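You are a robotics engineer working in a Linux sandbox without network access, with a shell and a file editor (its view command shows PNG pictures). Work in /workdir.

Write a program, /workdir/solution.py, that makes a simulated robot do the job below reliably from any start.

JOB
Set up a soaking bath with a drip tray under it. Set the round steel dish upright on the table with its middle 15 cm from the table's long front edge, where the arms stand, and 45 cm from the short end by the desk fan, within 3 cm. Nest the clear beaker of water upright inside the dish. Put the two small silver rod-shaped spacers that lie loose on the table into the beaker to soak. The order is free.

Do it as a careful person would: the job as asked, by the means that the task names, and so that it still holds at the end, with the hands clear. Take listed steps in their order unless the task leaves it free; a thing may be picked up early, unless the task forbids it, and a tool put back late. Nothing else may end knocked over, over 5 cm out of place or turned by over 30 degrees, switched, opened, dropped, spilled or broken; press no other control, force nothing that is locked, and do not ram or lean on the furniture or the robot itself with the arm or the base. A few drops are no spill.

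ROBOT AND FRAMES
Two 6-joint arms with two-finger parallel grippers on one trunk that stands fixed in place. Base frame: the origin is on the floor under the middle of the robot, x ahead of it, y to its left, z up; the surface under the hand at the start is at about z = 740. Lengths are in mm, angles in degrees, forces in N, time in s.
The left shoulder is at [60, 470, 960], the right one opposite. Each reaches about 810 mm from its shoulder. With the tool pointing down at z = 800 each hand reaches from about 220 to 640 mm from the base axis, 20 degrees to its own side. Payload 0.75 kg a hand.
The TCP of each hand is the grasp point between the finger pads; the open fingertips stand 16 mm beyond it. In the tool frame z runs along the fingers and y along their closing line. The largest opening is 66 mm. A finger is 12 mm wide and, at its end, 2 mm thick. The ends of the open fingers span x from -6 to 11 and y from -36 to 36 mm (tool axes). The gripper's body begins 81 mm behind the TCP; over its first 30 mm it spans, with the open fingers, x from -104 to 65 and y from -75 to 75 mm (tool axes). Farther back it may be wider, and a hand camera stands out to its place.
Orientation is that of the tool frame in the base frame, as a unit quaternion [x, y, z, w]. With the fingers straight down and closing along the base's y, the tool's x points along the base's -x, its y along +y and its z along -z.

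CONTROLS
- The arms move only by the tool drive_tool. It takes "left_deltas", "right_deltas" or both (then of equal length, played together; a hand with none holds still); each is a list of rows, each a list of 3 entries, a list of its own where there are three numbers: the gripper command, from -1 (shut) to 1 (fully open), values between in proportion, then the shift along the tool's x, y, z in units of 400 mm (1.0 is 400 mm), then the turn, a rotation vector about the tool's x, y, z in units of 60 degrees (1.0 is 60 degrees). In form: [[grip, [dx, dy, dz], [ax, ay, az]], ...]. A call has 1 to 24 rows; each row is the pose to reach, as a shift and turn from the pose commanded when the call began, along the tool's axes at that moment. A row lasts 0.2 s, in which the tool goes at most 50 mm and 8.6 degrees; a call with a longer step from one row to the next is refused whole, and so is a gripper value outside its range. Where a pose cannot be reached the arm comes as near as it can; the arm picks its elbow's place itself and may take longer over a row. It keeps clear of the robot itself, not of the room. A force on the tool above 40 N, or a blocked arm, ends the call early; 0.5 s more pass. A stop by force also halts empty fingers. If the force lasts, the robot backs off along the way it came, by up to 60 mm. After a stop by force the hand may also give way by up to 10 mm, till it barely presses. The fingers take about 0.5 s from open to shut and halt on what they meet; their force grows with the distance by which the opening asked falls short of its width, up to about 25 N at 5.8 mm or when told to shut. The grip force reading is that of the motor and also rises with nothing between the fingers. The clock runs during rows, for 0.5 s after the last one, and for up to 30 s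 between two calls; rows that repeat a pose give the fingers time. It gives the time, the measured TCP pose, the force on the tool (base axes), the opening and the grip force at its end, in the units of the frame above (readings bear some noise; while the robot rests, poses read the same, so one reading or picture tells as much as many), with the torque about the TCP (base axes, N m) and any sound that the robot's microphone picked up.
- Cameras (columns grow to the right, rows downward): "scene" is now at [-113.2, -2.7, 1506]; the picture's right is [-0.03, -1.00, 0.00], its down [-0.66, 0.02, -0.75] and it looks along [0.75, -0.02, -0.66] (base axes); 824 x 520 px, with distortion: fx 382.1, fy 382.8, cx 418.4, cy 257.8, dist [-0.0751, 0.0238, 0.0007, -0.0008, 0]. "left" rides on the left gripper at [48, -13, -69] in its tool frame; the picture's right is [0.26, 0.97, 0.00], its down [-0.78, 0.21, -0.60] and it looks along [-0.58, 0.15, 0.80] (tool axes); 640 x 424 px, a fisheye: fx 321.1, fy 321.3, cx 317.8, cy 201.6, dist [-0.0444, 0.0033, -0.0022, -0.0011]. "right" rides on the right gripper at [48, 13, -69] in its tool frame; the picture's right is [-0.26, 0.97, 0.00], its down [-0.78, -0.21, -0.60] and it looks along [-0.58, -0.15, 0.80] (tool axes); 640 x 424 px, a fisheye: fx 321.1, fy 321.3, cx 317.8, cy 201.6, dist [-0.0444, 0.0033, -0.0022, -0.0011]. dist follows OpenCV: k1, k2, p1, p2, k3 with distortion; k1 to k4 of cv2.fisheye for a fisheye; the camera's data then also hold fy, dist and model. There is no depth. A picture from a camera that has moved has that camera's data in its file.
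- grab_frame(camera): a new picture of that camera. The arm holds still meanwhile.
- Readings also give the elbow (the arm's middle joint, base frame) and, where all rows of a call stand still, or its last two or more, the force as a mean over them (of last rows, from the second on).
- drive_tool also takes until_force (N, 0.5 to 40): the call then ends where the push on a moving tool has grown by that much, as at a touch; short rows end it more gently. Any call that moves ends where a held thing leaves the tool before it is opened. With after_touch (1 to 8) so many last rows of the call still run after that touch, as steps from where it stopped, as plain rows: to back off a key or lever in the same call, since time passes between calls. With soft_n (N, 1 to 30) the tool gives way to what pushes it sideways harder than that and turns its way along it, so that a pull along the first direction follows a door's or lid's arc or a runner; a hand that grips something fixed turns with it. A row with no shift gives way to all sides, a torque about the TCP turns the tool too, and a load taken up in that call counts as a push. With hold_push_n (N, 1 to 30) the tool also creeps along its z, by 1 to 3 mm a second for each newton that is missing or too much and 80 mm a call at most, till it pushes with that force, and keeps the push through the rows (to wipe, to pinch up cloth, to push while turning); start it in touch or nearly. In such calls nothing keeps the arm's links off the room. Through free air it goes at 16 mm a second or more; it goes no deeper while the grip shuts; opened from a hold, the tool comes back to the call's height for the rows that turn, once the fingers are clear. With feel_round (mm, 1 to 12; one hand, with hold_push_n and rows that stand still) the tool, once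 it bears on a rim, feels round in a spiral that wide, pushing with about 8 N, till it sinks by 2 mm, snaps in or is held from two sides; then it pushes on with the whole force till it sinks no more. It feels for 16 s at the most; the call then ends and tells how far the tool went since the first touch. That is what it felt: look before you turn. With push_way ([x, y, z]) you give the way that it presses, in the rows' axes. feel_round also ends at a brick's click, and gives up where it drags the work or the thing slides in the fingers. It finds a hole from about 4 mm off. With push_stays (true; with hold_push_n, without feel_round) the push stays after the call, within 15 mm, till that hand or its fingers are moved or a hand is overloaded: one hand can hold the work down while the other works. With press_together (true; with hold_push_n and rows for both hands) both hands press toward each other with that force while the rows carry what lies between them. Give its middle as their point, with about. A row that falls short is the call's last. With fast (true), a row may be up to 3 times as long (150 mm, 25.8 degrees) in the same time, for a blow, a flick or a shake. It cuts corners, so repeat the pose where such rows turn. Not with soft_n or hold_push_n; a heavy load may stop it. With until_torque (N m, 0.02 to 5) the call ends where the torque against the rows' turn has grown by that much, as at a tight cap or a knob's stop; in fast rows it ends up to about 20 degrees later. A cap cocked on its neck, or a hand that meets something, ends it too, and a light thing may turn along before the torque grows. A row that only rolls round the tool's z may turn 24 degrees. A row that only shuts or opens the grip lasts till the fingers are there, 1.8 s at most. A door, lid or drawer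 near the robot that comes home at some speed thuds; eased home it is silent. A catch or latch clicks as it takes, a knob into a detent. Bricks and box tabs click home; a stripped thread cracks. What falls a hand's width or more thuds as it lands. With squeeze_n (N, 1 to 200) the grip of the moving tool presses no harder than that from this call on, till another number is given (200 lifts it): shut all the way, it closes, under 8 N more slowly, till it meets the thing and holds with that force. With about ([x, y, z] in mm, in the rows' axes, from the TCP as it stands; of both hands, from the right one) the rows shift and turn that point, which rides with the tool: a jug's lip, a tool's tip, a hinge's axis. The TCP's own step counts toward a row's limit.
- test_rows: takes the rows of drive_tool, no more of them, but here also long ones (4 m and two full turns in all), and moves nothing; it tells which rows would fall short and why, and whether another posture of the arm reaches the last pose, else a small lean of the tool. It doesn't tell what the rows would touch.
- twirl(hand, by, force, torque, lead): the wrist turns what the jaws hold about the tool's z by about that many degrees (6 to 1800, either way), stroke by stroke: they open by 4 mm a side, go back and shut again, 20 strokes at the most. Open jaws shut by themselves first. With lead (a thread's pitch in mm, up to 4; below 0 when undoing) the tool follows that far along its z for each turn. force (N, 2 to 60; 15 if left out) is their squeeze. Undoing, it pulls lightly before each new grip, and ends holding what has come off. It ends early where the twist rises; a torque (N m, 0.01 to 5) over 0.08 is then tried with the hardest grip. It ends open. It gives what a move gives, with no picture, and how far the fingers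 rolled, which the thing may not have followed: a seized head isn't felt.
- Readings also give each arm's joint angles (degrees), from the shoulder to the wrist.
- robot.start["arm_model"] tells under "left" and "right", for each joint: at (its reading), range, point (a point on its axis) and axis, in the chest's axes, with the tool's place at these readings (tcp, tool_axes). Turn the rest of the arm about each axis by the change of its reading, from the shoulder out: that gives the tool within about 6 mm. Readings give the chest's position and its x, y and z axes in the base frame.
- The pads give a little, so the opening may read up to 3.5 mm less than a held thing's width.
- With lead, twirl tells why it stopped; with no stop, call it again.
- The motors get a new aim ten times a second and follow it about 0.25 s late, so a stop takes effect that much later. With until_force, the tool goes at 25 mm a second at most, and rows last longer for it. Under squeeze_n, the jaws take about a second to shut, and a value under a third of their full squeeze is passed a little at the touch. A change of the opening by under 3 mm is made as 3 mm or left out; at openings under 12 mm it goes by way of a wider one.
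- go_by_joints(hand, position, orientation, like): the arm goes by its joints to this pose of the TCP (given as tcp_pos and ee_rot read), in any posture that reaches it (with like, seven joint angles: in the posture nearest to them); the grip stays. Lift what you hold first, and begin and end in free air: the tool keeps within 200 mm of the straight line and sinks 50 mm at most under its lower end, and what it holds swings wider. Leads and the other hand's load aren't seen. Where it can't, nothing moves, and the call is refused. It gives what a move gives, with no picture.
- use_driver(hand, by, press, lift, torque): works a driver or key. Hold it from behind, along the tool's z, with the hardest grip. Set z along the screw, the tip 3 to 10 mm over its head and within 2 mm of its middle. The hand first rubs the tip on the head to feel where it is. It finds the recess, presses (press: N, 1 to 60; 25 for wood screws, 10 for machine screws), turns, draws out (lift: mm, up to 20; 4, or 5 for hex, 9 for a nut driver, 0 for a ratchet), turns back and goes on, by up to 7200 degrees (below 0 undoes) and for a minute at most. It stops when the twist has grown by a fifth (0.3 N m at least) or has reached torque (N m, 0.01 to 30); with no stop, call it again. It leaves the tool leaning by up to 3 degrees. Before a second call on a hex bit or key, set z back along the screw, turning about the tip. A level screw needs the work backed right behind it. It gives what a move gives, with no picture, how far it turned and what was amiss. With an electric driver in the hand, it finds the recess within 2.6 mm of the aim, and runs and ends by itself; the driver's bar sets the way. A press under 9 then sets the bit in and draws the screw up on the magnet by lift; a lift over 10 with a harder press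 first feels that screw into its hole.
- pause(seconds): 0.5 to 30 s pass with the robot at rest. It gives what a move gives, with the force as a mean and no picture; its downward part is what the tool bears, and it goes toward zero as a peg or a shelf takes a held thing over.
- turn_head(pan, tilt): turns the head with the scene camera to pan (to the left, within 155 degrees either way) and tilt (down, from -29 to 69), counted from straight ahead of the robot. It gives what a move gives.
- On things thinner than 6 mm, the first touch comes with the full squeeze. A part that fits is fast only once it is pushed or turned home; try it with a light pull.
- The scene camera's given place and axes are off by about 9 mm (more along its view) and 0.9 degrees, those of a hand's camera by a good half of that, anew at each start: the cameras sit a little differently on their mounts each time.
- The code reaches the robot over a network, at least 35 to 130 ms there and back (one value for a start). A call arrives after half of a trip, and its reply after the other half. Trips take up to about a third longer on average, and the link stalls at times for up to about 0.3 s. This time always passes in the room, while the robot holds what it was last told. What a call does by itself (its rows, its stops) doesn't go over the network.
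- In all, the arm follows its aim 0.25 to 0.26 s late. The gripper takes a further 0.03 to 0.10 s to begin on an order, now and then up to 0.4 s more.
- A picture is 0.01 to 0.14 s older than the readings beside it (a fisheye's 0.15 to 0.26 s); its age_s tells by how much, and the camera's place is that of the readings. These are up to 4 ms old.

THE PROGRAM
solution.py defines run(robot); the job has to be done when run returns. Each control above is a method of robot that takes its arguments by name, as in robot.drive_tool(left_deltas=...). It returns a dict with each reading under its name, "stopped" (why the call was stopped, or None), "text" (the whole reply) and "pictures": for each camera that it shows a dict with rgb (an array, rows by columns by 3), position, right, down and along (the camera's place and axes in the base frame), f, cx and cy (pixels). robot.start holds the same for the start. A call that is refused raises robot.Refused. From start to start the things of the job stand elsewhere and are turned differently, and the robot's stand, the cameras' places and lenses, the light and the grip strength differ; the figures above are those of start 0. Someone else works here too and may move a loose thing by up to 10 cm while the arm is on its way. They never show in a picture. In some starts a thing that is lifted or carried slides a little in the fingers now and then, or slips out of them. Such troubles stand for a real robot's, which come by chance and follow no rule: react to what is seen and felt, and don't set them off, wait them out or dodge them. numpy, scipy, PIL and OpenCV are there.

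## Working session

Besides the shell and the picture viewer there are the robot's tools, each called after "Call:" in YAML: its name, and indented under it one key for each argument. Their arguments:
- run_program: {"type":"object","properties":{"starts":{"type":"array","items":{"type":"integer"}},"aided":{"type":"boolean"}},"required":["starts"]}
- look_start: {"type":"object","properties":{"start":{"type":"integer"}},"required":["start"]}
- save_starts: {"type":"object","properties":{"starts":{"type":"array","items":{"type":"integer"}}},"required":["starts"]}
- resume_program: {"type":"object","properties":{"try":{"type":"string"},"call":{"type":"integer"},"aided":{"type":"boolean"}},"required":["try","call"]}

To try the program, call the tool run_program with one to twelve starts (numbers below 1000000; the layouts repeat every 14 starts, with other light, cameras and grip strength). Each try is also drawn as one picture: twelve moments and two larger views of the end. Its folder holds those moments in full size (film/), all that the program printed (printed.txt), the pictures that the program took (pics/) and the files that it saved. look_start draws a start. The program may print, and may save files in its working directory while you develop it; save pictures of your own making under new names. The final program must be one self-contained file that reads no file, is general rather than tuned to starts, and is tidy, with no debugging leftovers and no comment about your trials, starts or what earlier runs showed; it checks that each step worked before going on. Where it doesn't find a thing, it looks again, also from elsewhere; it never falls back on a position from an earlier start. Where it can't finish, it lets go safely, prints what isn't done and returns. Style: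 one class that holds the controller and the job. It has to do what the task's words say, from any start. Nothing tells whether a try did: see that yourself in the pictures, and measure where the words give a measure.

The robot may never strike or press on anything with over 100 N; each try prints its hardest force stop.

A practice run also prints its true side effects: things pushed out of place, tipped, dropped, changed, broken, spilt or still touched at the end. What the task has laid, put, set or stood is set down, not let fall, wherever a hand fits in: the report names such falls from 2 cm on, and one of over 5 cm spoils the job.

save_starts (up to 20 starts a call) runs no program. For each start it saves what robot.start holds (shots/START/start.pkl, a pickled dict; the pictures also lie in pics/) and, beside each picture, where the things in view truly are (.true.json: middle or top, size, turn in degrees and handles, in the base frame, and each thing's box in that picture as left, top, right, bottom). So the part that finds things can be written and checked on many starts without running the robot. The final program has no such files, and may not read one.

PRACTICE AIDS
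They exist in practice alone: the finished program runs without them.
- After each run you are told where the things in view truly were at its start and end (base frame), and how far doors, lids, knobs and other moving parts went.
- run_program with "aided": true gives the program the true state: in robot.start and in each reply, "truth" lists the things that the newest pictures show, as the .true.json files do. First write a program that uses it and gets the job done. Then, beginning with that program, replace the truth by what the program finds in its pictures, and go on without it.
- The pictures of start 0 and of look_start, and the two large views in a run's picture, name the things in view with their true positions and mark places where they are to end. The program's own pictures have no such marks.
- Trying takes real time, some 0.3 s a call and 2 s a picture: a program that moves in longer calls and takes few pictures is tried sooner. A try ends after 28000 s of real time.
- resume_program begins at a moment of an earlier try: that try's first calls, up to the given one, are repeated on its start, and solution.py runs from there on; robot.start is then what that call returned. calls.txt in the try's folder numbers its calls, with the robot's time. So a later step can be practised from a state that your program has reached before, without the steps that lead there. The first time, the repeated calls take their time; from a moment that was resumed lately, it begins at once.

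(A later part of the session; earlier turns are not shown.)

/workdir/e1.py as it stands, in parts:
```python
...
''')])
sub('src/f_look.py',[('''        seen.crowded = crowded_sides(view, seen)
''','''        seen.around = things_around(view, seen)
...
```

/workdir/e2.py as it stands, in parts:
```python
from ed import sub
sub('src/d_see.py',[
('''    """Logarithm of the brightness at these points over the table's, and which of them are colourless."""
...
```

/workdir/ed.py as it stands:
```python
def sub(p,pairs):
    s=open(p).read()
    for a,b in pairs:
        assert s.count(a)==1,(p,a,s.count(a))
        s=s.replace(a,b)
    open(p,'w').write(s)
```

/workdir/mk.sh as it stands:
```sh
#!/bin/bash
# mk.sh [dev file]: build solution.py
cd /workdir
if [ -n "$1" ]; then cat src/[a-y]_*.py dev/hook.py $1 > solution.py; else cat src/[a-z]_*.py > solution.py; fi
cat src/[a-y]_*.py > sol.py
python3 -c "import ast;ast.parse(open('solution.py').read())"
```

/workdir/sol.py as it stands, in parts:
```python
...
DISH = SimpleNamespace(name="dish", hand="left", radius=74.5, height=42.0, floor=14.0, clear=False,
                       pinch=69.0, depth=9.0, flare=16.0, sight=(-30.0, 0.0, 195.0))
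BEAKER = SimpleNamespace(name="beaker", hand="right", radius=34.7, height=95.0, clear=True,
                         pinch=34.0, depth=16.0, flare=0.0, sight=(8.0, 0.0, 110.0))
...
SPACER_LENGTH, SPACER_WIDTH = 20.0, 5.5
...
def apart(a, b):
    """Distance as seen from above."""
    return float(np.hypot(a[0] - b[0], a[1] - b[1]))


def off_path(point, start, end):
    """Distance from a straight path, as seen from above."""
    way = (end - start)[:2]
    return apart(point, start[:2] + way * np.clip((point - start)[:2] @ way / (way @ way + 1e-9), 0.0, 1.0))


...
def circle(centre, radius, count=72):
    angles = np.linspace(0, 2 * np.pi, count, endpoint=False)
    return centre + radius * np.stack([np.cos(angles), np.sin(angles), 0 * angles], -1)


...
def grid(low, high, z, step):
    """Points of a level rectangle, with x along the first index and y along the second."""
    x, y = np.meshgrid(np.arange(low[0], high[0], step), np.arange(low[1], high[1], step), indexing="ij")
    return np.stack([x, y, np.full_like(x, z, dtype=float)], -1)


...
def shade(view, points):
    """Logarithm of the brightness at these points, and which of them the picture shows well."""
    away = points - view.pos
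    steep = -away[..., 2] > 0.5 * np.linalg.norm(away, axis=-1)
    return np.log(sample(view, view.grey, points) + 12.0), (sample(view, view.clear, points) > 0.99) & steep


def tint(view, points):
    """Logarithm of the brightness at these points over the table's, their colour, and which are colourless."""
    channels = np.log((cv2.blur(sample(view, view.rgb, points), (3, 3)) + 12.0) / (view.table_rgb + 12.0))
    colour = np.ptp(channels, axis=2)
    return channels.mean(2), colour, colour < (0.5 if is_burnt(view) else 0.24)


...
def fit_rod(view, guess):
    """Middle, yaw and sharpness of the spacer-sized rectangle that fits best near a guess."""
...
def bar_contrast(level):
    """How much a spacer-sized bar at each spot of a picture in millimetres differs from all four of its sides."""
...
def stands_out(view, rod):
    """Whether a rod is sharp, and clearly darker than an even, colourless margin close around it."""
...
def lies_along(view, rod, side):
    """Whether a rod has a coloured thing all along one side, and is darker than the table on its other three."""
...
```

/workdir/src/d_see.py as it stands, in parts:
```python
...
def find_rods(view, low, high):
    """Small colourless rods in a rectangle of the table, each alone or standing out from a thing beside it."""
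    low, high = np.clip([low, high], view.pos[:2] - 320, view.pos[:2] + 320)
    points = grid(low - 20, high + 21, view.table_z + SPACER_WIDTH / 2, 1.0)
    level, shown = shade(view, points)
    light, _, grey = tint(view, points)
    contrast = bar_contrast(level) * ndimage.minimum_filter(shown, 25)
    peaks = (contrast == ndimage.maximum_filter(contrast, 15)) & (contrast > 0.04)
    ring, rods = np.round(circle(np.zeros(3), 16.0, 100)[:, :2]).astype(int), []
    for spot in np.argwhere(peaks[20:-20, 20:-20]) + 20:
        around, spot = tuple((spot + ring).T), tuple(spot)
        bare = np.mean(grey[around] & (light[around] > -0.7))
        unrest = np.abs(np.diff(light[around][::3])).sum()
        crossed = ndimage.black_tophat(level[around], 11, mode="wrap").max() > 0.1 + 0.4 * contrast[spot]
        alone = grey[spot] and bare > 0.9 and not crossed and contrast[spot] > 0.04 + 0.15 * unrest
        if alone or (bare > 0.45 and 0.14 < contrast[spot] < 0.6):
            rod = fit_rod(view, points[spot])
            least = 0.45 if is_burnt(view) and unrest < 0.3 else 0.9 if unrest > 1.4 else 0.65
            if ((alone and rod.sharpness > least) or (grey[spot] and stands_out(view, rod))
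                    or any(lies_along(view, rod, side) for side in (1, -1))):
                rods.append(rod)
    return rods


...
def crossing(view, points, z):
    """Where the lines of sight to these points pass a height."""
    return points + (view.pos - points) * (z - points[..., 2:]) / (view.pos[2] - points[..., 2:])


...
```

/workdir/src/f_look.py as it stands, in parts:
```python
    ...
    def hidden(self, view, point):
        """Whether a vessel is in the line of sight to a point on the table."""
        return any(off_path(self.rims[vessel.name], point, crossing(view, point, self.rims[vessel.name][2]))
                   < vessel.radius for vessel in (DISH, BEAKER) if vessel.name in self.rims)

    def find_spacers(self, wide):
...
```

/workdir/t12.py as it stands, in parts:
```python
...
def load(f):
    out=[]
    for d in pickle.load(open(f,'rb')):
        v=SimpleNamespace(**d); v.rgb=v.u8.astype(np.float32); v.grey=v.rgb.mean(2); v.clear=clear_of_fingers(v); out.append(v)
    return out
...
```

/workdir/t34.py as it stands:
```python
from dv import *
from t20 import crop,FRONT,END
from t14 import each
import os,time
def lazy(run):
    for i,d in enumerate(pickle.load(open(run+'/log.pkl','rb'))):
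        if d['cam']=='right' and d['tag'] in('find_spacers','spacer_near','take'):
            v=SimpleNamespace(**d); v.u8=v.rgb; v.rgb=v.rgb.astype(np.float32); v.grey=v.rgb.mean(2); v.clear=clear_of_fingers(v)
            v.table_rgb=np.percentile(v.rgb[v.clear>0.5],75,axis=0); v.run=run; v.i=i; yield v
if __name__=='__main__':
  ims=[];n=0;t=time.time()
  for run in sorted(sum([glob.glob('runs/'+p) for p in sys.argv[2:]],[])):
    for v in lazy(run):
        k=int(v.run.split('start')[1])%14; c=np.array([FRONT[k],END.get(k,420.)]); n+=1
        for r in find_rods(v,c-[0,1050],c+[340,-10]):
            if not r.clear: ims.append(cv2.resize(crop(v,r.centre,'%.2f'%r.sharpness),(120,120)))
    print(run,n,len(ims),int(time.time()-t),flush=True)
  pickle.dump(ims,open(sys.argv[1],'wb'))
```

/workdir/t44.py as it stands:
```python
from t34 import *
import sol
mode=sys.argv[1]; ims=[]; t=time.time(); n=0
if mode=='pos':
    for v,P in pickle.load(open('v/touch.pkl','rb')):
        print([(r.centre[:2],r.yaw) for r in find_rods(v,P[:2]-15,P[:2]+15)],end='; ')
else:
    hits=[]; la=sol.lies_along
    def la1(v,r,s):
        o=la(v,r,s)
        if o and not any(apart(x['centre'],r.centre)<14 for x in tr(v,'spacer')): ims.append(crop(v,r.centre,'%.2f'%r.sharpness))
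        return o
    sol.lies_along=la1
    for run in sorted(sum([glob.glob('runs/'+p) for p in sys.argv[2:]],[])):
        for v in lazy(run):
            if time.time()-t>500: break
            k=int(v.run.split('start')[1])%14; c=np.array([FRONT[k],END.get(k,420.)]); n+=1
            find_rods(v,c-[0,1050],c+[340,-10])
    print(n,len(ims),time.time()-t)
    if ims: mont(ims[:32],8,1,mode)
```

```bash
cd /workdir; cat > t45.py <<'EOF'
from t34 import *
for n,(view,P) in enumerate(pickle.load(open('v/touch.pkl','rb'))):
    points = grid(P[:2]-40,P[:2]+41, view.table_z + SPACER_WIDTH / 2, 1.0)
    level, shown = shade(view, points); light,_, grey = tint(view, points)
    c = bar_contrast(level); w=c[32:49,32:49]; s=np.array(np.unravel_index(w.argmax(),w.shape))+32
    ring=np.round(circle(np.zeros(3), 16.0, 100)[:, :2]).astype(int); a=tuple((s+ring).T)
    r=fit_rod(view,points[tuple(s)])
    print(n,'con %.2f shown %d bare %.2f sharp %.2f'%(w.max(),ndimage.minimum_filter(shown,25)[tuple(s)],np.mean(grey[a]&(light[a]>-.7)),r.sharpness),r.centre[:2],r.yaw,[bool(lies_along(view,r,k)) for k in(1,-1)],bool(stands_out(view,r)))
EOF
python3 t45.py; python3 -c "
import cv2,numpy as np
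cv2.imwrite('v/a.png',np.hstack([cv2.imread(f)[:,:160] for f in('v/a.png','v/b.png')]))"
```

```text
0 con 0.09 shown 1 bare 0.46 sharp 0.81 [ 479.4 -257.6] -94.0 [True, False] False
1 con 0.20 shown 1 bare 0.58 sharp 1.05 [ 478.3 -256.2] -96.0 [True, False] False
2 con 0.13 shown 1 bare 0.53 sharp 1.05 [ 475.7 -256.6] -88.0 [True, False] False
3 con 0.14 shown 1 bare 0.60 sharp 1.20 [ 476.2 -259.5] -90.0 [True, False] False
4 con 0.09 shown 1 bare 0.58 sharp 0.76 [ 477.4 -258.5] -94.0 [False, False] False
5 con 0.15 shown 1 bare 0.64 sharp 0.86 [ 477.6 -257.2] -96.0 [True, False] True
6 con 0.15 shown 1 bare 0.61 sharp 0.89 [ 476.4 -255.2] -94.0 [True, False] False
7 con 0.08 shown 1 bare 0.41 sharp 0.57 [ 481.5 -256.8] -92.0 [False, False] False
8 con 0.10 shown 1 bare 1.00 sharp 0.75 [ 466.2 -257.4] 16.0 [False, False] False
9 con 0.16 shown 1 bare 0.84 sharp 0.88 [ 465.2 -255.9] 24.0 [False, False] False
10 con 0.23 shown 1 bare 0.95 sharp 0.98 [ 464.9 -254.2] 24.0 [False, False] False
11 con 0.05 shown 1 bare 1.00 sharp 0.61 [ 465.6 -256.9] 6.0 [False, False] False
12 con 0.04 shown 1 bare 0.75 sharp 0.78 [ 476.9 -124.7] -94.0 [False, False] False
13 con 0.00 shown 1 bare 0.87 sharp 0.59 [ 474.3 -123.9] -68.0 [False, False] False
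14 con 0.06 shown 1 bare 0.67 sharp 0.83 [ 478.4 -122. ] -94.0 [False, False] False
15 con 0.07 shown 1 bare 0.66 sharp 0.81 [ 478.  -120.2] -90.0 [True, False] False
```

View /workdir/v/a.png

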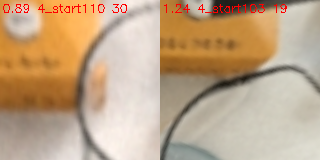

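```bash
cd /workdir; cat > e3.py <<'EOF'
from ed import sub
sub('src/d_see.py',[
('''    light, _, grey = tint(view, points)
    contrast''','''    light, colour, grey = tint(view, points)
    contrast'''),
('''        if alone or (bare > 0.45 and 0.14 < contrast[spot] < 0.6):
''','''        if alone or (bare > 0.45 and (0.06 if np.mean(colour[around] > 0.4) > 0.12 else 0.14) < contrast[spot] < 0.6):
'''),
('''            if ((alone and rod.sharpness > least) or (grey[spot] and stands_out(view, rod))
''','''            if ((alone and rod.sharpness > least) or (grey[spot] and contrast[spot] > 0.14 and stands_out(view, rod))
'''),
])
sub('src/f_look.py',[('''        """Whether a vessel is in the line of sight to a point on the table."""
        return any(off_path(self.rims[vessel.name], point, crossing(view, point, self.rims[vessel.name][2]))
                   < vessel.radius for vessel in (DISH, BEAKER) if vessel.name in self.rims)
''','''        """Whether a vessel is in the line of sight to a point on the table, or its rim nearly so."""
        for vessel in (DISH, BEAKER):
            if vessel.name in self.rims:
                rim = self.rims[vessel.name]
                passing = crossing(view, point, rim[2])
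                if off_path(rim, point, passing) < vessel.radius or apart(rim, passing) < vessel.radius + 6:
                    return True
        return False
''')])
EOF
python3 e3.py; ./mk.sh dev/full.py; python3 t44.py pos; export OMP_NUM_THREADS=1; rm v/b.png; (python3 t44.py v/b.png '014_start10[0-6]' &  python3 t44.py v/a.png '014_start10[7-9]' '014_start11*'; wait)
```

```text
[]; [(array([ 478.3, -256.2]), -96.0)]; [(array([ 475.7, -256.6]), -88.0)]; [(array([ 476.2, -259.5]), -90.0)]; []; [(array([ 477.6, -257.2]), -96.0)]; [(array([ 476.4, -255.2]), -94.0)]; []; []; [(array([ 483.4, -257.6]), -88.0)]; []; []; []; []; []; [(array([ 478. , -120.2]), -90.0)]; 99 1 215.69628739356995
175 1 385.32548213005066
```

Call:
run_program:
  starts: [112,113,114,115,116,117,118,119,120,121,122,123]

```text
start 112: the program ran to its end; ended at 276 s after 178 calls; force stops 0; side effects: none; picture: runs/020_start112/film.png
truly, at the start (base frame, mm): steel parts dish middle [437.0, 204.0, 761.0], turned -9.0 degrees; table front strip top [435.0, -170.0, 740.0], turned -90.0 degrees; lab beaker middle [437.0, -201.0, 787.0], turned -122.0 degrees; 20 mm steel spacer middle [515.0, -264.0, 743.0], turned -10.0 degrees; 20 mm steel spacer middle [512.0, -139.0, 743.0], turned -180.0 degrees; kitchen scale tare button middle [575.0, 245.0, 759.0], slid to -0.0 (shut 0.0, open 2.0); sponge middle [630.0, 155.0, 756.0]; soldering iron middle [681.0, 50.0, 778.0], turned -90.0 degrees; soldering iron cord middle [642.0, -13.0, 748.0]; cell tester button middle [606.0, -250.0, 763.0], slid to -0.0 (shut 0.0, open 2.0); soldering iron rest middle [668.0, 50.0, 761.0], turned -90.0 degrees; green practice board middle [610.0, -120.0, 744.0], turned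 -84.0 degrees
truly, at the end (base frame, mm): steel parts dish middle [446.0, -43.0, 761.0], turned -13.0 degrees; table front strip top [435.0, -170.0, 740.0], turned -90.0 degrees; lab beaker middle [446.0, -38.0, 801.0], turned -116.0 degrees; kitchen scale tare button middle [575.0, 245.0, 759.0], slid to -0.0 (shut 0.0, open 2.0); green rechargeable cell middle [583.0, -355.0, 747.0], turned -95.0 degrees; cell tester button middle [606.0, -250.0, 763.0], slid to -0.0 (shut 0.0, open 2.0); blue memory card middle [590.0, -440.0, 741.0], turned -98.0 degrees
truly, parts that move: kitchen scale tare button slides from 0 (shut) to 2 (open) mm: -0 at the start, -0 to -0 on the way, -0 at the end; cell tester button slides from 0 (shut) to 2 (open) mm: -0 at the start, -0 to -0 on the way, -0 at the end; desk fan vanes turns from 0 (shut) to 180 (open) degrees: 0 at the start, 0 to 0 on the way, 0 at the end; desk fan speed dial turns from 0 (shut) to 120 (open) degrees: 0 at the start, 0 to 0 on the way, 0 at the end; soldering heat dial turns from 0 (shut) to 200 (open) degrees: 0 at the start, 0 to 0 on the way, 0 at the end; soldering station switch slides from 0 (shut) to 14 (open) mm: 0 at the start, 0 to 0 on the way, 0 at the end; card writer button slides from 0 (shut) to 2 (open) mm: -0 at the start, -0 to -0 on the way, -0 at the end; battery pack switch slides from 0 (shut) to 14 (open) mm: 0 at the start, 0 to 0 on the way, 0 at the end
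Done: both spacers in the beaker.
Done: the hands clear.
Done: the dish at its place with the beaker in it.

start 113: the program ran to its end; ended at 384 s after 243 calls; force stops 1, the hardest at 45 N; side effects: none; picture: runs/020_start113/film.png
truly, at the start (base frame, mm): steel parts dish middle [390.0, 187.0, 761.0], turned 2.0 degrees; table front strip top [385.0, -170.0, 740.0], turned -90.0 degrees; lab beaker middle [356.0, -259.0, 787.0], turned 121.0 degrees; 20 mm steel spacer middle [492.0, -279.0, 743.0], turned 148.0 degrees; 20 mm steel spacer middle [466.0, -138.0, 743.0], turned 175.0 degrees; soldering iron middle [631.0, 50.0, 778.0], turned -90.0 degrees; kitchen scale tare button middle [525.0, 245.0, 759.0], slid to -0.0 (shut 0.0, open 2.0); sponge middle [580.0, 155.0, 756.0]; soldering iron cord middle [592.0, -13.0, 748.0]; soldering iron rest middle [618.0, 50.0, 761.0], turned -90.0 degrees; green practice board middle [560.0, -120.0, 744.0], turned -84.0 degrees; kitchen scale middle [611.0, 300.0, 749.0], turned -90.0 degrees; cell tester button middle [556.0, -250.0, 763.0], slid to -0.0 (shut 0.0, open 2.0)
truly, at the end (base frame, mm): steel parts dish middle [399.0, -33.0, 761.0], turned 3.0 degrees; table front strip top [385.0, -170.0, 740.0], turned -90.0 degrees; lab beaker middle [398.0, -37.0, 801.0], turned 127.0 degrees; kitchen scale tare button middle [525.0, 245.0, 759.0], slid to -0.0 (shut 0.0, open 2.0); green rechargeable cell middle [533.0, -355.0, 747.0], turned -95.0 degrees; cell tester button middle [556.0, -250.0, 763.0], slid to -0.0 (shut 0.0, open 2.0); blue memory card middle [540.0, -440.0, 741.0], turned -98.0 degrees; blue rechargeable cell middle [575.0, -358.0, 747.0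], turned -91.0 degrees; orange cell tester middle [585.0, -250.0, 754.0], turned -90.0 degrees; kitchen scale middle [611.0, 300.0, 749.0], turned -90.0 degrees; orange rechargeable cell middle [609.0, -361.0, 747.0], turned -87.0 degrees; sponge middle [580.0, 155.0, 756.0]
truly, parts that move: kitchen scale tare button slides from 0 (shut) to 2 (open) mm: -0 at the start, -0 to -0 on the way, -0 at the end; cell tester button slides from 0 (shut) to 2 (open) mm: -0 at the start, -0 to -0 on the way, -0 at the end; desk fan vanes turns from 0 (shut) to 180 (open) degrees: 0 at the start, 0 to 0 on the way, 0 at the end; soldering heat dial turns from 0 (shut) to 200 (open) degrees: 0 at the start, 0 to 0 on the way, 0 at the end; soldering station switch slides from 0 (shut) to 14 (open) mm: 0 at the start, 0 to 0 on the way, 0 at the end; card writer button slides from 0 (shut) to 2 (open) mm: -0 at the start, -0 to -0 on the way, -0 at the end; battery pack switch slides from 0 (shut) to 14 (open) mm: 0 at the start, 0 to 0 on the way, 0 at the end
Mishap: stopped in row 3 (right hand): the held thing left the tool; the commanded pose is now the measured one.
Mishap: stopped in row 4 (right hand): the force on the tool passed its limit at 45 N (the readings are from after the stop); the commanded pose is now the measured one.
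Done: both spacers in the beaker.
Done: the hands clear.
Done: the dish at its place with the beaker in it.

start 114: the program ran to its end; ended at 289 s after 177 calls; force stops 1, the hardest at 40 N; side effects: none; picture: runs/020_start114/film.png
truly, at the start (base frame, mm): steel parts dish middle [350.0, 150.0, 761.0], turned -90.0 degrees; table front strip top [335.0, -170.0, 740.0], turned -90.0 degrees; lab beaker middle [381.0, -277.0, 787.0], turned -110.0 degrees; 20 mm steel spacer middle [309.0, -211.0, 743.0], turned -92.0 degrees; 20 mm steel spacer middle [353.0, -127.0, 743.0], turned 74.0 degrees; soldering iron middle [581.0, 50.0, 778.0], turned -90.0 degrees; sponge middle [530.0, 155.0, 756.0]; soldering iron cord middle [542.0, -13.0, 748.0]; kitchen scale tare button middle [475.0, 245.0, 759.0], slid to -0.0 (shut 0.0, open 2.0); soldering iron rest middle [568.0, 50.0, 761.0], turned -90.0 degrees; green practice board middle [510.0, -120.0, 744.0], turned -84.0 degrees; cell tester button middle [506.0, -250.0, 763.0], slid to -0.0 (shut 0.0, open 2.0); green rechargeable cell middle [483.0, -355.0, 747.0], turned -95.0 degrees; soldering station switch middle [698.0, -37.0, 807.0], slid to 0.0 (shut 0.0, open 14.0); kitchen scale middle [561.0, 300.0, 749.0], turned -90.0 degrees; orange cell tester middle [535.0, -250.0, 754.0], turned -90.0 degrees
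truly, at the end (base frame, mm): steel parts dish middle [353.0, -37.0, 761.0], turned -97.0 degrees; table front strip top [335.0, -170.0, 740.0], turned -90.0 degrees; lab beaker middle [357.0, -33.0, 801.0], turned -109.0 degrees; kitchen scale tare button middle [475.0, 245.0, 759.0], slid to -0.0 (shut 0.0, open 2.0); green rechargeable cell middle [483.0, -355.0, 747.0], turned -95.0 degrees; cell tester button middle [506.0, -250.0, 763.0], slid to -0.0 (shut 0.0, open 2.0); blue memory card middle [490.0, -440.0, 741.0], turned -98.0 degrees; blue rechargeable cell middle [525.0, -358.0, 747.0], turned -91.0 degrees; orange cell tester middle [535.0, -250.0, 754.0], turned -90.0 degrees; kitchen scale middle [561.0, 300.0, 749.0], turned -90.0 degrees; orange rechargeable cell middle [559.0, -361.0, 747.0], turned -87.0 degrees; black memory card middle [550.0, -440.0, 741.0], turned -84.0 degrees; sponge middle [530.0, 155.0, 756.0]; green practice board middle [510.0, -120.0, 744.0], turned -84.0 degrees; purple rechargeable cell middle [601.0, -364.0, 747.0], turned -83.0 degrees; desk fan vanes middle [542.0, 638.0, 885.0], turned to 0.0 degrees (shut 0.0, open 180.0)
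truly, parts that move: kitchen scale tare button slides from 0 (shut) to 2 (open) mm: -0 at the start, -0 to -0 on the way, -0 at the end; cell tester button slides from 0 (shut) to 2 (open) mm: -0 at the start, -0 to -0 on the way, -0 at the end; soldering station switch slides from 0 (shut) to 14 (open) mm: 0 at the start, 0 to 0 on the way, 0 at the end; desk fan vanes turns from 0 (shut) to 180 (open) degrees: 0 at the start, 0 to 0 on the way, 0 at the end; soldering heat dial turns from 0 (shut) to 200 (open) degrees: 0 at the start, 0 to 0 on the way, 0 at the end; card writer button slides from 0 (shut) to 2 (open) mm: -0 at the start, -0 to -0 on the way, -0 at the end; battery pack switch slides from 0 (shut) to 14 (open) mm: 0 at the start, 0 to 0 on the way, 0 at the end
Done: both spacers in the beaker.
Done: the hands clear.
Done: the dish at its place with the beaker in it.

start 115: the program ran to its end; ended at 287 s after 179 calls; force stops 0; side effects: none; picture: runs/020_start115/film.png
truly, at the start (base frame, mm): steel parts dish middle [435.0, 147.0, 761.0], turned -178.0 degrees; table front strip top [435.0, -170.0, 740.0], turned -90.0 degrees; lab beaker middle [412.0, -278.0, 787.0], turned 105.0 degrees; 20 mm steel spacer middle [476.0, -257.0, 743.0], turned -92.0 degrees; 20 mm steel spacer middle [506.0, -154.0, 743.0], turned 153.0 degrees; soldering iron middle [681.0, 50.0, 778.0], turned -90.0 degrees; cell tester button middle [606.0, -250.0, 763.0], slid to -0.0 (shut 0.0, open 2.0); soldering iron cord middle [642.0, -13.0, 748.0]; sponge middle [630.0, 155.0, 756.0]; kitchen scale tare button middle [575.0, 245.0, 759.0], slid to -0.0 (shut 0.0, open 2.0); green practice board middle [610.0, -120.0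, 744.0], turned -84.0 degrees; green rechargeable cell middle [583.0, -355.0, 747.0], turned -95.0 degrees; soldering iron rest middle [668.0, 50.0, 761.0], turned -90.0 degrees; orange cell tester middle [635.0, -250.0, 754.0], turned -90.0 degrees; blue rechargeable cell middle [625.0, -358.0, 747.0], turned -91.0 degrees
truly, at the end (base frame, mm): steel parts dish middle [454.0, -40.0, 761.0], turned -178.0 degrees; table front strip top [435.0, -170.0, 740.0], turned -90.0 degrees; lab beaker middle [452.0, -40.0, 801.0], turned 109.0 degrees; kitchen scale tare button middle [575.0, 245.0, 759.0], slid to -0.0 (shut 0.0, open 2.0); green rechargeable cell middle [583.0, -355.0, 747.0], turned -95.0 degrees; cell tester button middle [606.0, -250.0, 763.0], slid to -0.0 (shut 0.0, open 2.0); blue memory card middle [590.0, -440.0, 741.0], turned -98.0 degrees
truly, parts that move: cell tester button slides from 0 (shut) to 2 (open) mm: -0 at the start, -0 to -0 on the way, -0 at the end; kitchen scale tare button slides from 0 (shut) to 2 (open) mm: -0 at the start, -0 to -0 on the way, -0 at the end; desk fan vanes turns from 0 (shut) to 180 (open) degrees: 0 at the start, 0 to 0 on the way, 0 at the end; desk fan speed dial turns from 0 (shut) to 120 (open) degrees: 0 at the start, 0 to 0 on the way, 0 at the end; soldering heat dial turns from 0 (shut) to 200 (open) degrees: 0 at the start, 0 to 0 on the way, 0 at the end; soldering station switch slides from 0 (shut) to 14 (open) mm: 0 at the start, 0 to 0 on the way, 0 at the end; card writer button slides from 0 (shut) to 2 (open) mm: -0 at the start, -0 to -0 on the way, -0 at the end; battery pack switch slides from 0 (shut) to 14 (open) mm: 0 at the start, 0 to 0 on the way, 0 at the end
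Done: both spacers in the beaker.
Done: the hands clear.
Done: the dish at its place with the beaker in it.

start 116: the program ran to its end; ended at 277 s after 177 calls; force stops 0; side effects: none; picture: runs/020_start116/film.png
truly, at the start (base frame, mm): steel parts dish middle [351.0, 171.0, 761.0], turned -96.0 degrees; table front strip top [335.0, -120.0, 740.0], turned -90.0 degrees; lab beaker middle [317.0, -138.0, 787.0], turned -99.0 degrees; 20 mm steel spacer middle [446.0, -197.0, 743.0], turned 128.0 degrees; 20 mm steel spacer middle [403.0, -140.0, 743.0], turned -55.0 degrees; cell tester button middle [506.0, -200.0, 763.0], slid to -0.0 (shut 0.0, open 2.0); orange cell tester middle [535.0, -200.0, 754.0], turned -90.0 degrees; green rechargeable cell middle [483.0, -305.0, 747.0], turned -95.0 degrees; green practice board middle [510.0, -70.0, 744.0], turned -84.0 degrees; blue rechargeable cell middle [525.0, -308.0, 747.0], turned -91.0 degrees; orange rechargeable cell middle [559.0, -311.0, 747.0], turned -87.0 degrees; blue memory card middle [490.0, -390.0, 741.0], turned -98.0 degrees; purple rechargeable cell middle [601.0, -314.0, 747.0], turned -83.0 degrees; black memory card middle [550.0, -390.0, 741.0], turned -84.0 degrees; soldering iron cord middle [542.0, 37.0, 748.0]; card writer button middle [692.0, -260.0, 771.0], slid to -0.0 (shut 0.0, open 2.0)
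truly, at the end (base frame, mm): steel parts dish middle [360.0, 25.0, 761.0], turned -96.0 degrees; table front strip top [335.0, -120.0, 740.0], turned -90.0 degrees; lab beaker middle [360.0, 25.0, 801.0], turned -103.0 degrees; kitchen scale tare button middle [475.0, 295.0, 759.0], slid to -0.0 (shut 0.0, open 2.0); green rechargeable cell middle [483.0, -305.0, 747.0], turned -95.0 degrees; blue memory card middle [490.0, -390.0, 741.0], turned -98.0 degrees; cell tester button middle [506.0, -200.0, 763.0], slid to -0.0 (shut 0.0, open 2.0); blue rechargeable cell middle [525.0, -308.0, 747.0], turned -91.0 degrees; sponge middle [530.0, 205.0, 756.0]; orange rechargeable cell middle [559.0, -311.0, 747.0], turned -87.0 degrees; orange cell tester middle [535.0, -200.0, 754.0], turned -90.0 degrees; black memory card middle [550.0, -390.0, 741.0], turned -84.0 degrees; kitchen scale middle [561.0, 350.0, 749.0], turned -90.0 degrees; purple rechargeable cell middle [601.0, -314.0, 747.0], turned -83.0 degrees; soldering iron middle [581.0, 100.0, 778.0], turned -90.0 degrees; green practice board middle [510.0, -70.0, 744.0], turned -84.0 degrees
truly, parts that move: cell tester button slides from 0 (shut) to 2 (open) mm: -0 at the start, -0 to -0 on the way, -0 at the end; card writer button slides from 0 (shut) to 2 (open) mm: -0 at the start, -0 to -0 on the way, -0 at the end; kitchen scale tare button slides from 0 (shut) to 2 (open) mm: -0 at the start, -0 to -0 on the way, -0 at the end; desk fan vanes turns from 0 (shut) to 180 (open) degrees: 0 at the start, 0 to 0 on the way, 0 at the end; soldering heat dial turns from 0 (shut) to 200 (open) degrees: 0 at the start, 0 to 0 on the way, 0 at the end; soldering station switch slides from 0 (shut) to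 14 (open) mm: 0 at the start, 0 to 0 on the way, 0 at the end
Done: both spacers in the beaker.
Done: the hands clear.
Done: the dish at its place with the beaker in it.

start 117: the program ran to its end; ended at 440 s after 262 calls; force stops 0; side effects: none; picture: runs/020_start117/film.png
truly, at the start (base frame, mm): steel parts dish middle [449.0, 69.0, 761.0], turned 167.0 degrees; table front strip top [435.0, -170.0, 740.0], turned -90.0 degrees; lab beaker middle [508.0, -239.0, 787.0], turned 165.0 degrees; 20 mm steel spacer middle [424.0, -248.0, 743.0], turned -22.0 degrees
truly, at the end (base frame, mm): steel parts dish middle [455.0, -36.0, 761.0], turned 167.0 degrees; table front strip top [435.0, -170.0, 740.0], turned -90.0 degrees; lab beaker middle [454.0, -35.0, 801.0], turned -162.0 degrees; green rechargeable cell middle [583.0, -355.0, 747.0], turned -95.0 degrees; kitchen scale tare button middle [575.0, 245.0, 759.0], slid to -0.0 (shut 0.0, open 2.0); cell tester button middle [606.0, -250.0, 763.0], slid to -0.0 (shut 0.0, open 2.0); blue memory card middle [590.0, -440.0, 741.0], turned -98.0 degrees
truly, parts that move: kitchen scale tare button slides from 0 (shut) to 2 (open) mm: -0 at the start, -0 to -0 on the way, -0 at the end; desk fan vanes turns from 0 (shut) to 180 (open) degrees: 0 at the start, 0 to 0 on the way, 0 at the end; cell tester button slides from 0 (shut) to 2 (open) mm: -0 at the start, -0 to -0 on the way, -0 at the end; desk fan speed dial turns from 0 (shut) to 120 (open) degrees: 0 at the start, 0 to 0 on the way, 0 at the end; soldering station switch slides from 0 (shut) to 14 (open) mm: 0 at the start, 0 to 0 on the way, 0 at the end; soldering heat dial turns from 0 (shut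) to 200 (open) degrees: 0 at the start, 0 to 0 on the way, 0 at the end; card writer button slides from 0 (shut) to 2 (open) mm: -0 at the start, -0 to -0 on the way, -0 at the end; cell charger lid turns from 0 (shut) to 110 (open) degrees: -0 at the start, -0 to -0 on the way, -0 at the end
Mishap: the dish is no longer seen where it was.
Done: both spacers in the beaker.
Done: the hands clear.
Done: the dish at its place with the beaker in it.

start 118: the program ran to its end; ended at 238 s after 155 calls; force stops 0; side effects: none; picture: runs/020_start118/film.png
truly, at the start (base frame, mm): steel parts dish middle [381.0, 143.0, 761.0], turned -80.0 degrees; table front strip top [385.0, -170.0, 740.0], turned -90.0 degrees; lab beaker middle [293.0, -244.0, 787.0], turned 91.0 degrees; 20 mm steel spacer middle [362.0, -144.0, 743.0], turned -120.0 degrees; 20 mm steel spacer middle [486.0, -214.0, 743.0], turned 161.0 degrees; soldering iron middle [631.0, 50.0, 778.0], turned -90.0 degrees; kitchen scale tare button middle [525.0, 245.0, 759.0], slid to -0.0 (shut 0.0, open 2.0); sponge middle [580.0, 155.0, 756.0]; soldering iron cord middle [592.0, -13.0, 748.0]; soldering iron rest middle [618.0, 50.0, 761.0], turned -90.0 degrees; green practice board middle [560.0, -120.0, 744.0], turned -84.0 degrees; cell tester button middle [556.0, -250.0, 763.0], slid to -0.0 (shut 0.0, open 2.0); kitchen scale middle [611.0, 300.0, 749.0], turned -90.0 degrees
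truly, at the end (base frame, mm): steel parts dish middle [401.0, -35.0, 761.0], turned -83.0 degrees; table front strip top [385.0, -170.0, 740.0], turned -90.0 degrees; lab beaker middle [401.0, -33.0, 801.0], turned 95.0 degrees; kitchen scale tare button middle [525.0, 245.0, 759.0], slid to -0.0 (shut 0.0, open 2.0); green rechargeable cell middle [533.0, -355.0, 747.0], turned -95.0 degrees; cell tester button middle [556.0, -250.0, 763.0], slid to -0.0 (shut 0.0, open 2.0); blue memory card middle [540.0, -440.0, 741.0], turned -98.0 degrees; blue rechargeable cell middle [575.0, -358.0, 747.0], turned -91.0 degrees; orange cell tester middle [585.0, -250.0, 754.0], turned -90.0 degrees; orange rechargeable cell middle [609.0, -361.0, 747.0], turned -87.0 degrees; kitchen scale middle [611.0, 300.0, 749.0], turned -90.0 degrees; black memory card middle [600.0, -440.0, 741.0], turned -84.0 degrees; sponge middle [580.0, 155.0, 756.0]
truly, parts that move: kitchen scale tare button slides from 0 (shut) to 2 (open) mm: -0 at the start, -0 to -0 on the way, -0 at the end; cell tester button slides from 0 (shut) to 2 (open) mm: -0 at the start, -0 to -0 on the way, -0 at the end; desk fan vanes turns from 0 (shut) to 180 (open) degrees: 0 at the start, 0 to 0 on the way, 0 at the end; soldering heat dial turns from 0 (shut) to 200 (open) degrees: 0 at the start, 0 to 0 on the way, 0 at the end; soldering station switch slides from 0 (shut) to 14 (open) mm: 0 at the start, 0 to 0 on the way, 0 at the end; card writer button slides from 0 (shut) to 2 (open) mm: -0 at the start, -0 to -0 on the way, -0 at the end
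Done: both spacers in the beaker.
Done: the hands clear.
Done: the dish at its place with the beaker in it.

start 119: the program ran to its end; ended at 318 s after 205 calls; force stops 1, the hardest at 40 N; side effects: none; picture: runs/020_start119/film.png
truly, at the start (base frame, mm): steel parts dish middle [400.0, 150.0, 761.0], turned -90.0 degrees; table front strip top [385.0, -170.0, 740.0], turned -90.0 degrees; lab beaker middle [306.0, -216.0, 787.0], turned 5.0 degrees; 20 mm steel spacer middle [394.0, -122.0, 743.0], turned -19.0 degrees; 20 mm steel spacer middle [489.0, -200.0, 743.0], turned 14.0 degrees; kitchen scale tare button middle [525.0, 245.0, 759.0], slid to -0.0 (shut 0.0, open 2.0); cell tester button middle [556.0, -250.0, 763.0], slid to -0.0 (shut 0.0, open 2.0); sponge middle [580.0, 155.0, 756.0]; soldering iron middle [631.0, 50.0, 778.0], turned -90.0 degrees; green rechargeable cell middle [533.0, -355.0, 747.0], turned -95.0 degrees; orange cell tester middle [585.0, -250.0, 754.0], turned -90.0 degrees; soldering iron cord middle [592.0, -13.0, 748.0]; blue rechargeable cell middle [575.0, -358.0, 747.0], turned -91.0 degrees; soldering iron rest middle [618.0, 50.0, 761.0], turned -90.0 degrees; blue memory card middle [540.0, -440.0, 741.0], turned -98.0 degrees; green practice board middle [560.0, -120.0, 744.0], turned -84.0 degrees
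truly, at the end (base frame, mm): steel parts dish middle [405.0, -36.0, 761.0], turned -95.0 degrees; table front strip top [385.0, -170.0, 740.0], turned -90.0 degrees; lab beaker middle [402.0, -37.0, 801.0], turned 6.0 degrees; green rechargeable cell middle [533.0, -355.0, 747.0], turned -95.0 degrees; kitchen scale tare button middle [525.0, 245.0, 759.0], slid to -0.0 (shut 0.0, open 2.0); cell tester button middle [556.0, -250.0, 763.0], slid to -0.0 (shut 0.0, open 2.0); blue memory card middle [540.0, -440.0, 741.0], turned -98.0 degrees; blue rechargeable cell middle [575.0, -358.0, 747.0], turned -91.0 degrees; orange cell tester middle [585.0, -250.0, 754.0], turned -90.0 degrees; orange rechargeable cell middle [609.0, -361.0, 747.0], turned -87.0 degrees; kitchen scale middle [611.0, 300.0, 749.0], turned -90.0 degrees; black memory card middle [600.0, -440.0, 741.0], turned -84.0 degrees
truly, parts that move: kitchen scale tare button slides from 0 (shut) to 2 (open) mm: -0 at the start, -0 to -0 on the way, -0 at the end; cell tester button slides from 0 (shut) to 2 (open) mm: -0 at the start, -0 to -0 on the way, -0 at the end; desk fan vanes turns from 0 (shut) to 180 (open) degrees: 0 at the start, 0 to 0 on the way, 0 at the end; soldering heat dial turns from 0 (shut) to 200 (open) degrees: 0 at the start, 0 to 0 on the way, 0 at the end; soldering station switch slides from 0 (shut) to 14 (open) mm: 0 at the start, 0 to 0 on the way, 0 at the end; card writer button slides from 0 (shut) to 2 (open) mm: -0 at the start, -0 to -0 on the way, -0 at the end; battery pack switch slides from 0 (shut) to 14 (open) mm: 0 at the start, 0 to 0 on the way, 0 at the end
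Mishap: the spacer is not held as it should be.
Done: both spacers in the beaker.
Done: the hands clear.
Done: the dish at its place with the beaker in it.

start 120: the program ran to its end; ended at 277 s after 176 calls; force stops 0; side effects: none; picture: runs/020_start120/film.png
truly, at the start (base frame, mm): steel parts dish middle [408.0, 158.0, 761.0], turned 87.0 degrees; table front strip top [385.0, -220.0, 740.0], turned -90.0 degrees; lab beaker middle [420.0, -333.0, 787.0], turned -56.0 degrees; 20 mm steel spacer middle [375.0, -185.0, 743.0], turned -129.0 degrees; 20 mm steel spacer middle [440.0, -217.0, 743.0], turned 50.0 degrees; cell tester button middle [556.0, -300.0, 763.0], slid to -0.0 (shut 0.0, open 2.0); kitchen scale tare button middle [525.0, 195.0, 759.0], slid to -0.0 (shut 0.0, open 2.0); soldering iron middle [631.0, 0.0, 778.0], turned -90.0 degrees; sponge middle [580.0, 105.0, 756.0]; green rechargeable cell middle [533.0, -405.0, 747.0], turned -95.0 degrees; green practice board middle [560.0, -170.0, 744.0], turned -84.0 degrees; orange cell tester middle [585.0, -300.0, 754.0], turned -90.0 degrees; soldering iron cord middle [592.0, -63.0, 748.0]
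truly, at the end (base frame, mm): steel parts dish middle [399.0, -94.0, 761.0], turned 83.0 degrees; table front strip top [385.0, -220.0, 740.0], turned -90.0 degrees; lab beaker middle [399.0, -93.0, 801.0], turned -54.0 degrees; green rechargeable cell middle [533.0, -405.0, 747.0], turned -95.0 degrees; kitchen scale tare button middle [525.0, 195.0, 759.0], slid to -0.0 (shut 0.0, open 2.0); cell tester button middle [556.0, -300.0, 763.0], slid to -0.0 (shut 0.0, open 2.0); orange cell tester middle [585.0, -300.0, 754.0], turned -90.0 degrees; blue rechargeable cell middle [575.0, -408.0, 747.0], turned -91.0 degrees; blue memory card middle [540.0, -490.0, 741.0], turned -98.0 degrees; green practice board middle [560.0, -170.0, 744.0], turned -84.0 degrees; desk fan vanes middle [592.0, 588.0, 885.0], turned to 0.0 degrees (shut 0.0, open 180.0); kitchen scale middle [611.0, 250.0, 749.0], turned -90.0 degrees; orange rechargeable cell middle [609.0, -411.0, 747.0], turned -87.0 degrees
truly, parts that move: cell tester button slides from 0 (shut) to 2 (open) mm: -0 at the start, -0 to -0 on the way, -0 at the end; kitchen scale tare button slides from 0 (shut) to 2 (open) mm: -0 at the start, -0 to -0 on the way, -0 at the end; desk fan vanes turns from 0 (shut) to 180 (open) degrees: 0 at the start, 0 to 0 on the way, 0 at the end; desk fan speed dial turns from 0 (shut) to 120 (open) degrees: 0 at the start, 0 to 0 on the way, 0 at the end; soldering station switch slides from 0 (shut) to 14 (open) mm: 0 at the start, 0 to 0 on the way, 0 at the end; soldering heat dial turns from 0 (shut) to 200 (open) degrees: 0 at the start, 0 to 0 on the way, 0 at the end; card writer button slides from 0 (shut) to 2 (open) mm: -0 at the start, -0 to -0 on the way, -0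 at the end; battery pack switch slides from 0 (shut) to 14 (open) mm: 0 at the start, 0 to 0 on the way, 0 at the end
Done: both spacers in the beaker.
Done: the hands clear.
Done: the dish at its place with the beaker in it.

start 121: the program ran to its end; ended at 282 s after 179 calls; force stops 0; side effects: none; picture: runs/020_start121/film.png
truly, at the start (base frame, mm): steel parts dish middle [400.0, 150.0, 761.0], turned -90.0 degrees; table front strip top [385.0, -170.0, 740.0], turned -90.0 degrees; lab beaker middle [404.0, -186.0, 787.0], turned -138.0 degrees; 20 mm steel spacer middle [469.0, -310.0, 743.0], turned -160.0 degrees; 20 mm steel spacer middle [499.0, -123.0, 743.0], turned -128.0 degrees; kitchen scale tare button middle [525.0, 245.0, 759.0], slid to -0.0 (shut 0.0, open 2.0); soldering iron middle [631.0, 50.0, 778.0], turned -90.0 degrees; cell tester button middle [556.0, -250.0, 763.0], slid to -0.0 (shut 0.0, open 2.0); sponge middle [580.0, 155.0, 756.0]; soldering iron cord middle [592.0, -13.0, 748.0]; green practice board middle [560.0, -120.0, 744.0], turned -84.0 degrees; orange cell tester middle [585.0, -250.0, 754.0], turned -90.0 degrees; soldering iron rest middle [618.0, 50.0, 761.0], turned -90.0 degrees
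truly, at the end (base frame, mm): steel parts dish middle [402.0, -41.0, 761.0], turned -94.0 degrees; table front strip top [385.0, -170.0, 740.0], turned -90.0 degrees; lab beaker middle [403.0, -38.0, 801.0], turned -125.0 degrees; kitchen scale tare button middle [525.0, 245.0, 759.0], slid to -0.0 (shut 0.0, open 2.0); green rechargeable cell middle [533.0, -355.0, 747.0], turned -95.0 degrees; cell tester button middle [556.0, -250.0, 763.0], slid to -0.0 (shut 0.0, open 2.0); blue memory card middle [540.0, -440.0, 741.0], turned -98.0 degrees; blue rechargeable cell middle [575.0, -358.0, 747.0], turned -91.0 degrees; orange cell tester middle [585.0, -250.0, 754.0], turned -90.0 degrees; kitchen scale middle [611.0, 300.0, 749.0], turned -90.0 degrees; orange rechargeable cell middle [609.0, -361.0, 747.0], turned -87.0 degrees; sponge middle [580.0, 155.0, 756.0]; black memory card middle [600.0, -440.0, 741.0], turned -84.0 degrees
truly, parts that move: kitchen scale tare button slides from 0 (shut) to 2 (open) mm: -0 at the start, -0 to -0 on the way, -0 at the end; cell tester button slides from 0 (shut) to 2 (open) mm: -0 at the start, -0 to -0 on the way, -0 at the end; desk fan vanes turns from 0 (shut) to 180 (open) degrees: 0 at the start, 0 to 0 on the way, 0 at the end; desk fan speed dial turns from 0 (shut) to 120 (open) degrees: 0 at the start, 0 to 0 on the way, 0 at the end; soldering heat dial turns from 0 (shut) to 200 (open) degrees: 0 at the start, 0 to 0 on the way, 0 at the end; soldering station switch slides from 0 (shut) to 14 (open) mm: 0 at the start, 0 to 0 on the way, 0 at the end; card writer button slides from 0 (shut) to 2 (open) mm: -0 at the start, -0 to -0 on the way, -0 at the end
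Done: both spacers in the beaker.
Done: the hands clear.
Done: the dish at its place with the beaker in it.

start 122: the program ran to its end; ended at 262 s after 167 calls; force stops 0; side effects: none; picture: runs/020_start122/film.png
truly, at the start (base frame, mm): steel parts dish middle [337.0, 126.0, 761.0], turned -172.0 degrees; table front strip top [335.0, -170.0, 740.0], turned -90.0 degrees; lab beaker middle [245.0, -249.0, 787.0], turned 176.0 degrees; 20 mm steel spacer middle [369.0, -170.0, 743.0], turned 13.0 degrees; 20 mm steel spacer middle [455.0, -144.0, 743.0], turned -136.0 degrees; soldering iron middle [581.0, 50.0, 778.0], turned -90.0 degrees; soldering iron cord middle [542.0, -13.0, 748.0]; cell tester button middle [506.0, -250.0, 763.0], slid to -0.0 (shut 0.0, open 2.0); sponge middle [530.0, 155.0, 756.0]; green practice board middle [510.0, -120.0, 744.0], turned -84.0 degrees; green rechargeable cell middle [483.0, -355.0, 747.0], turned -95.0 degrees; kitchen scale tare button middle [475.0, 245.0, 759.0], slid to -0.0 (shut 0.0, open 2.0); soldering iron rest middle [568.0, 50.0, 761.0], turned -90.0 degrees; orange cell tester middle [535.0, -250.0, 754.0], turned -90.0 degrees; blue rechargeable cell middle [525.0, -358.0, 747.0], turned -91.0 degrees; blue memory card middle [490.0, -440.0, 741.0], turned -98.0 degrees
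truly, at the end (base frame, mm): steel parts dish middle [361.0, -34.0, 761.0], turned -175.0 degrees; table front strip top [335.0, -170.0, 740.0], turned -90.0 degrees; lab beaker middle [362.0, -35.0, 801.0], turned 169.0 degrees; kitchen scale tare button middle [475.0, 245.0, 759.0], slid to -0.0 (shut 0.0, open 2.0); green rechargeable cell middle [483.0, -355.0, 747.0], turned -95.0 degrees; cell tester button middle [506.0, -250.0, 763.0], slid to -0.0 (shut 0.0, open 2.0); blue memory card middle [490.0, -440.0, 741.0], turned -98.0 degrees; blue rechargeable cell middle [525.0, -358.0, 747.0], turned -91.0 degrees; orange cell tester middle [535.0, -250.0, 754.0], turned -90.0 degrees; kitchen scale middle [561.0, 300.0, 749.0], turned -90.0 degrees; orange rechargeable cell middle [559.0, -361.0, 747.0], turned -87.0 degrees; sponge middle [530.0, 155.0, 756.0]; black memory card middle [550.0, -440.0, 741.0], turned -84.0 degrees; green practice board middle [510.0, -120.0, 744.0], turned -84.0 degrees; desk fan vanes middle [542.0, 638.0, 885.0], turned to 0.0 degrees (shut 0.0, open 180.0); purple rechargeable cell middle [601.0, -364.0, 747.0], turned -83.0 degrees
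truly, parts that move: cell tester button slides from 0 (shut) to 2 (open) mm: -0 at the start, -0 to -0 on the way, -0 at the end; kitchen scale tare button slides from 0 (shut) to 2 (open) mm: -0 at the start, -0 to -0 on the way, -0 at the end; desk fan vanes turns from 0 (shut) to 180 (open) degrees: 0 at the start, 0 to 0 on the way, 0 at the end; soldering heat dial turns from 0 (shut) to 200 (open) degrees: 0 at the start, 0 to 0 on the way, 0 at the end; card writer button slides from 0 (shut) to 2 (open) mm: -0 at the start, -0 to -0 on the way, -0 at the end; soldering station switch slides from 0 (shut) to 14 (open) mm: 0 at the start, 0 to 0 on the way, 0 at the end
Mishap: the dish is no longer seen where it was.
Done: both spacers in the beaker.
Done: the hands clear.
Done: the dish at its place with the beaker in it.

start 123: the program ran to its end; ended at 281 s after 177 calls; force stops 0; side effects: none; picture: runs/020_start123/film.png
truly, at the start (base frame, mm): steel parts dish middle [450.0, 200.0, 761.0], turned -90.0 degrees; table front strip top [435.0, -120.0, 740.0], turned -90.0 degrees; lab beaker middle [497.0, -258.0, 787.0], turned 86.0 degrees; 20 mm steel spacer middle [458.0, -174.0, 743.0], turned 52.0 degrees; 20 mm steel spacer middle [554.0, -154.0, 743.0], turned 38.0 degrees
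truly, at the end (base frame, mm): steel parts dish middle [454.0, 24.0, 761.0], turned -89.0 degrees; table front strip top [435.0, -120.0, 740.0], turned -90.0 degrees; lab beaker middle [457.0, 25.0, 801.0], turned 80.0 degrees; kitchen scale tare button middle [575.0, 295.0, 759.0], slid to -0.0 (shut 0.0, open 2.0); green rechargeable cell middle [583.0, -305.0, 747.0], turned -95.0 degrees; blue memory card middle [590.0, -390.0, 741.0], turned -98.0 degrees; cell tester button middle [606.0, -200.0, 763.0], slid to -0.0 (shut 0.0, open 2.0)
truly, parts that move: kitchen scale tare button slides from 0 (shut) to 2 (open) mm: -0 at the start, -0 to -0 on the way, -0 at the end; cell tester button slides from 0 (shut) to 2 (open) mm: -0 at the start, -0 to -0 on the way, -0 at the end; desk fan vanes turns from 0 (shut) to 180 (open) degrees: 0 at the start, 0 to 0 on the way, 0 at the end; desk fan speed dial turns from 0 (shut) to 120 (open) degrees: 0 at the start, 0 to 0 on the way, 0 at the end; soldering heat dial turns from 0 (shut) to 200 (open) degrees: 0 at the start, 0 to 0 on the way, 0 at the end; card writer button slides from 0 (shut) to 2 (open) mm: -0 at the start, -0 to -0 on the way, -0 at the end; battery pack switch slides from 0 (shut) to 14 (open) mm: 0 at the start, 0 to 0 on the way, 0 at the end; soldering station switch slides from 0 (shut) to 14 (open) mm: 0 at the start, 0 to 0 on the way, 0 at the end
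Done: both spacers in the beaker.
Done: the hands clear.
Done: the dish at its place with the beaker in it.
```

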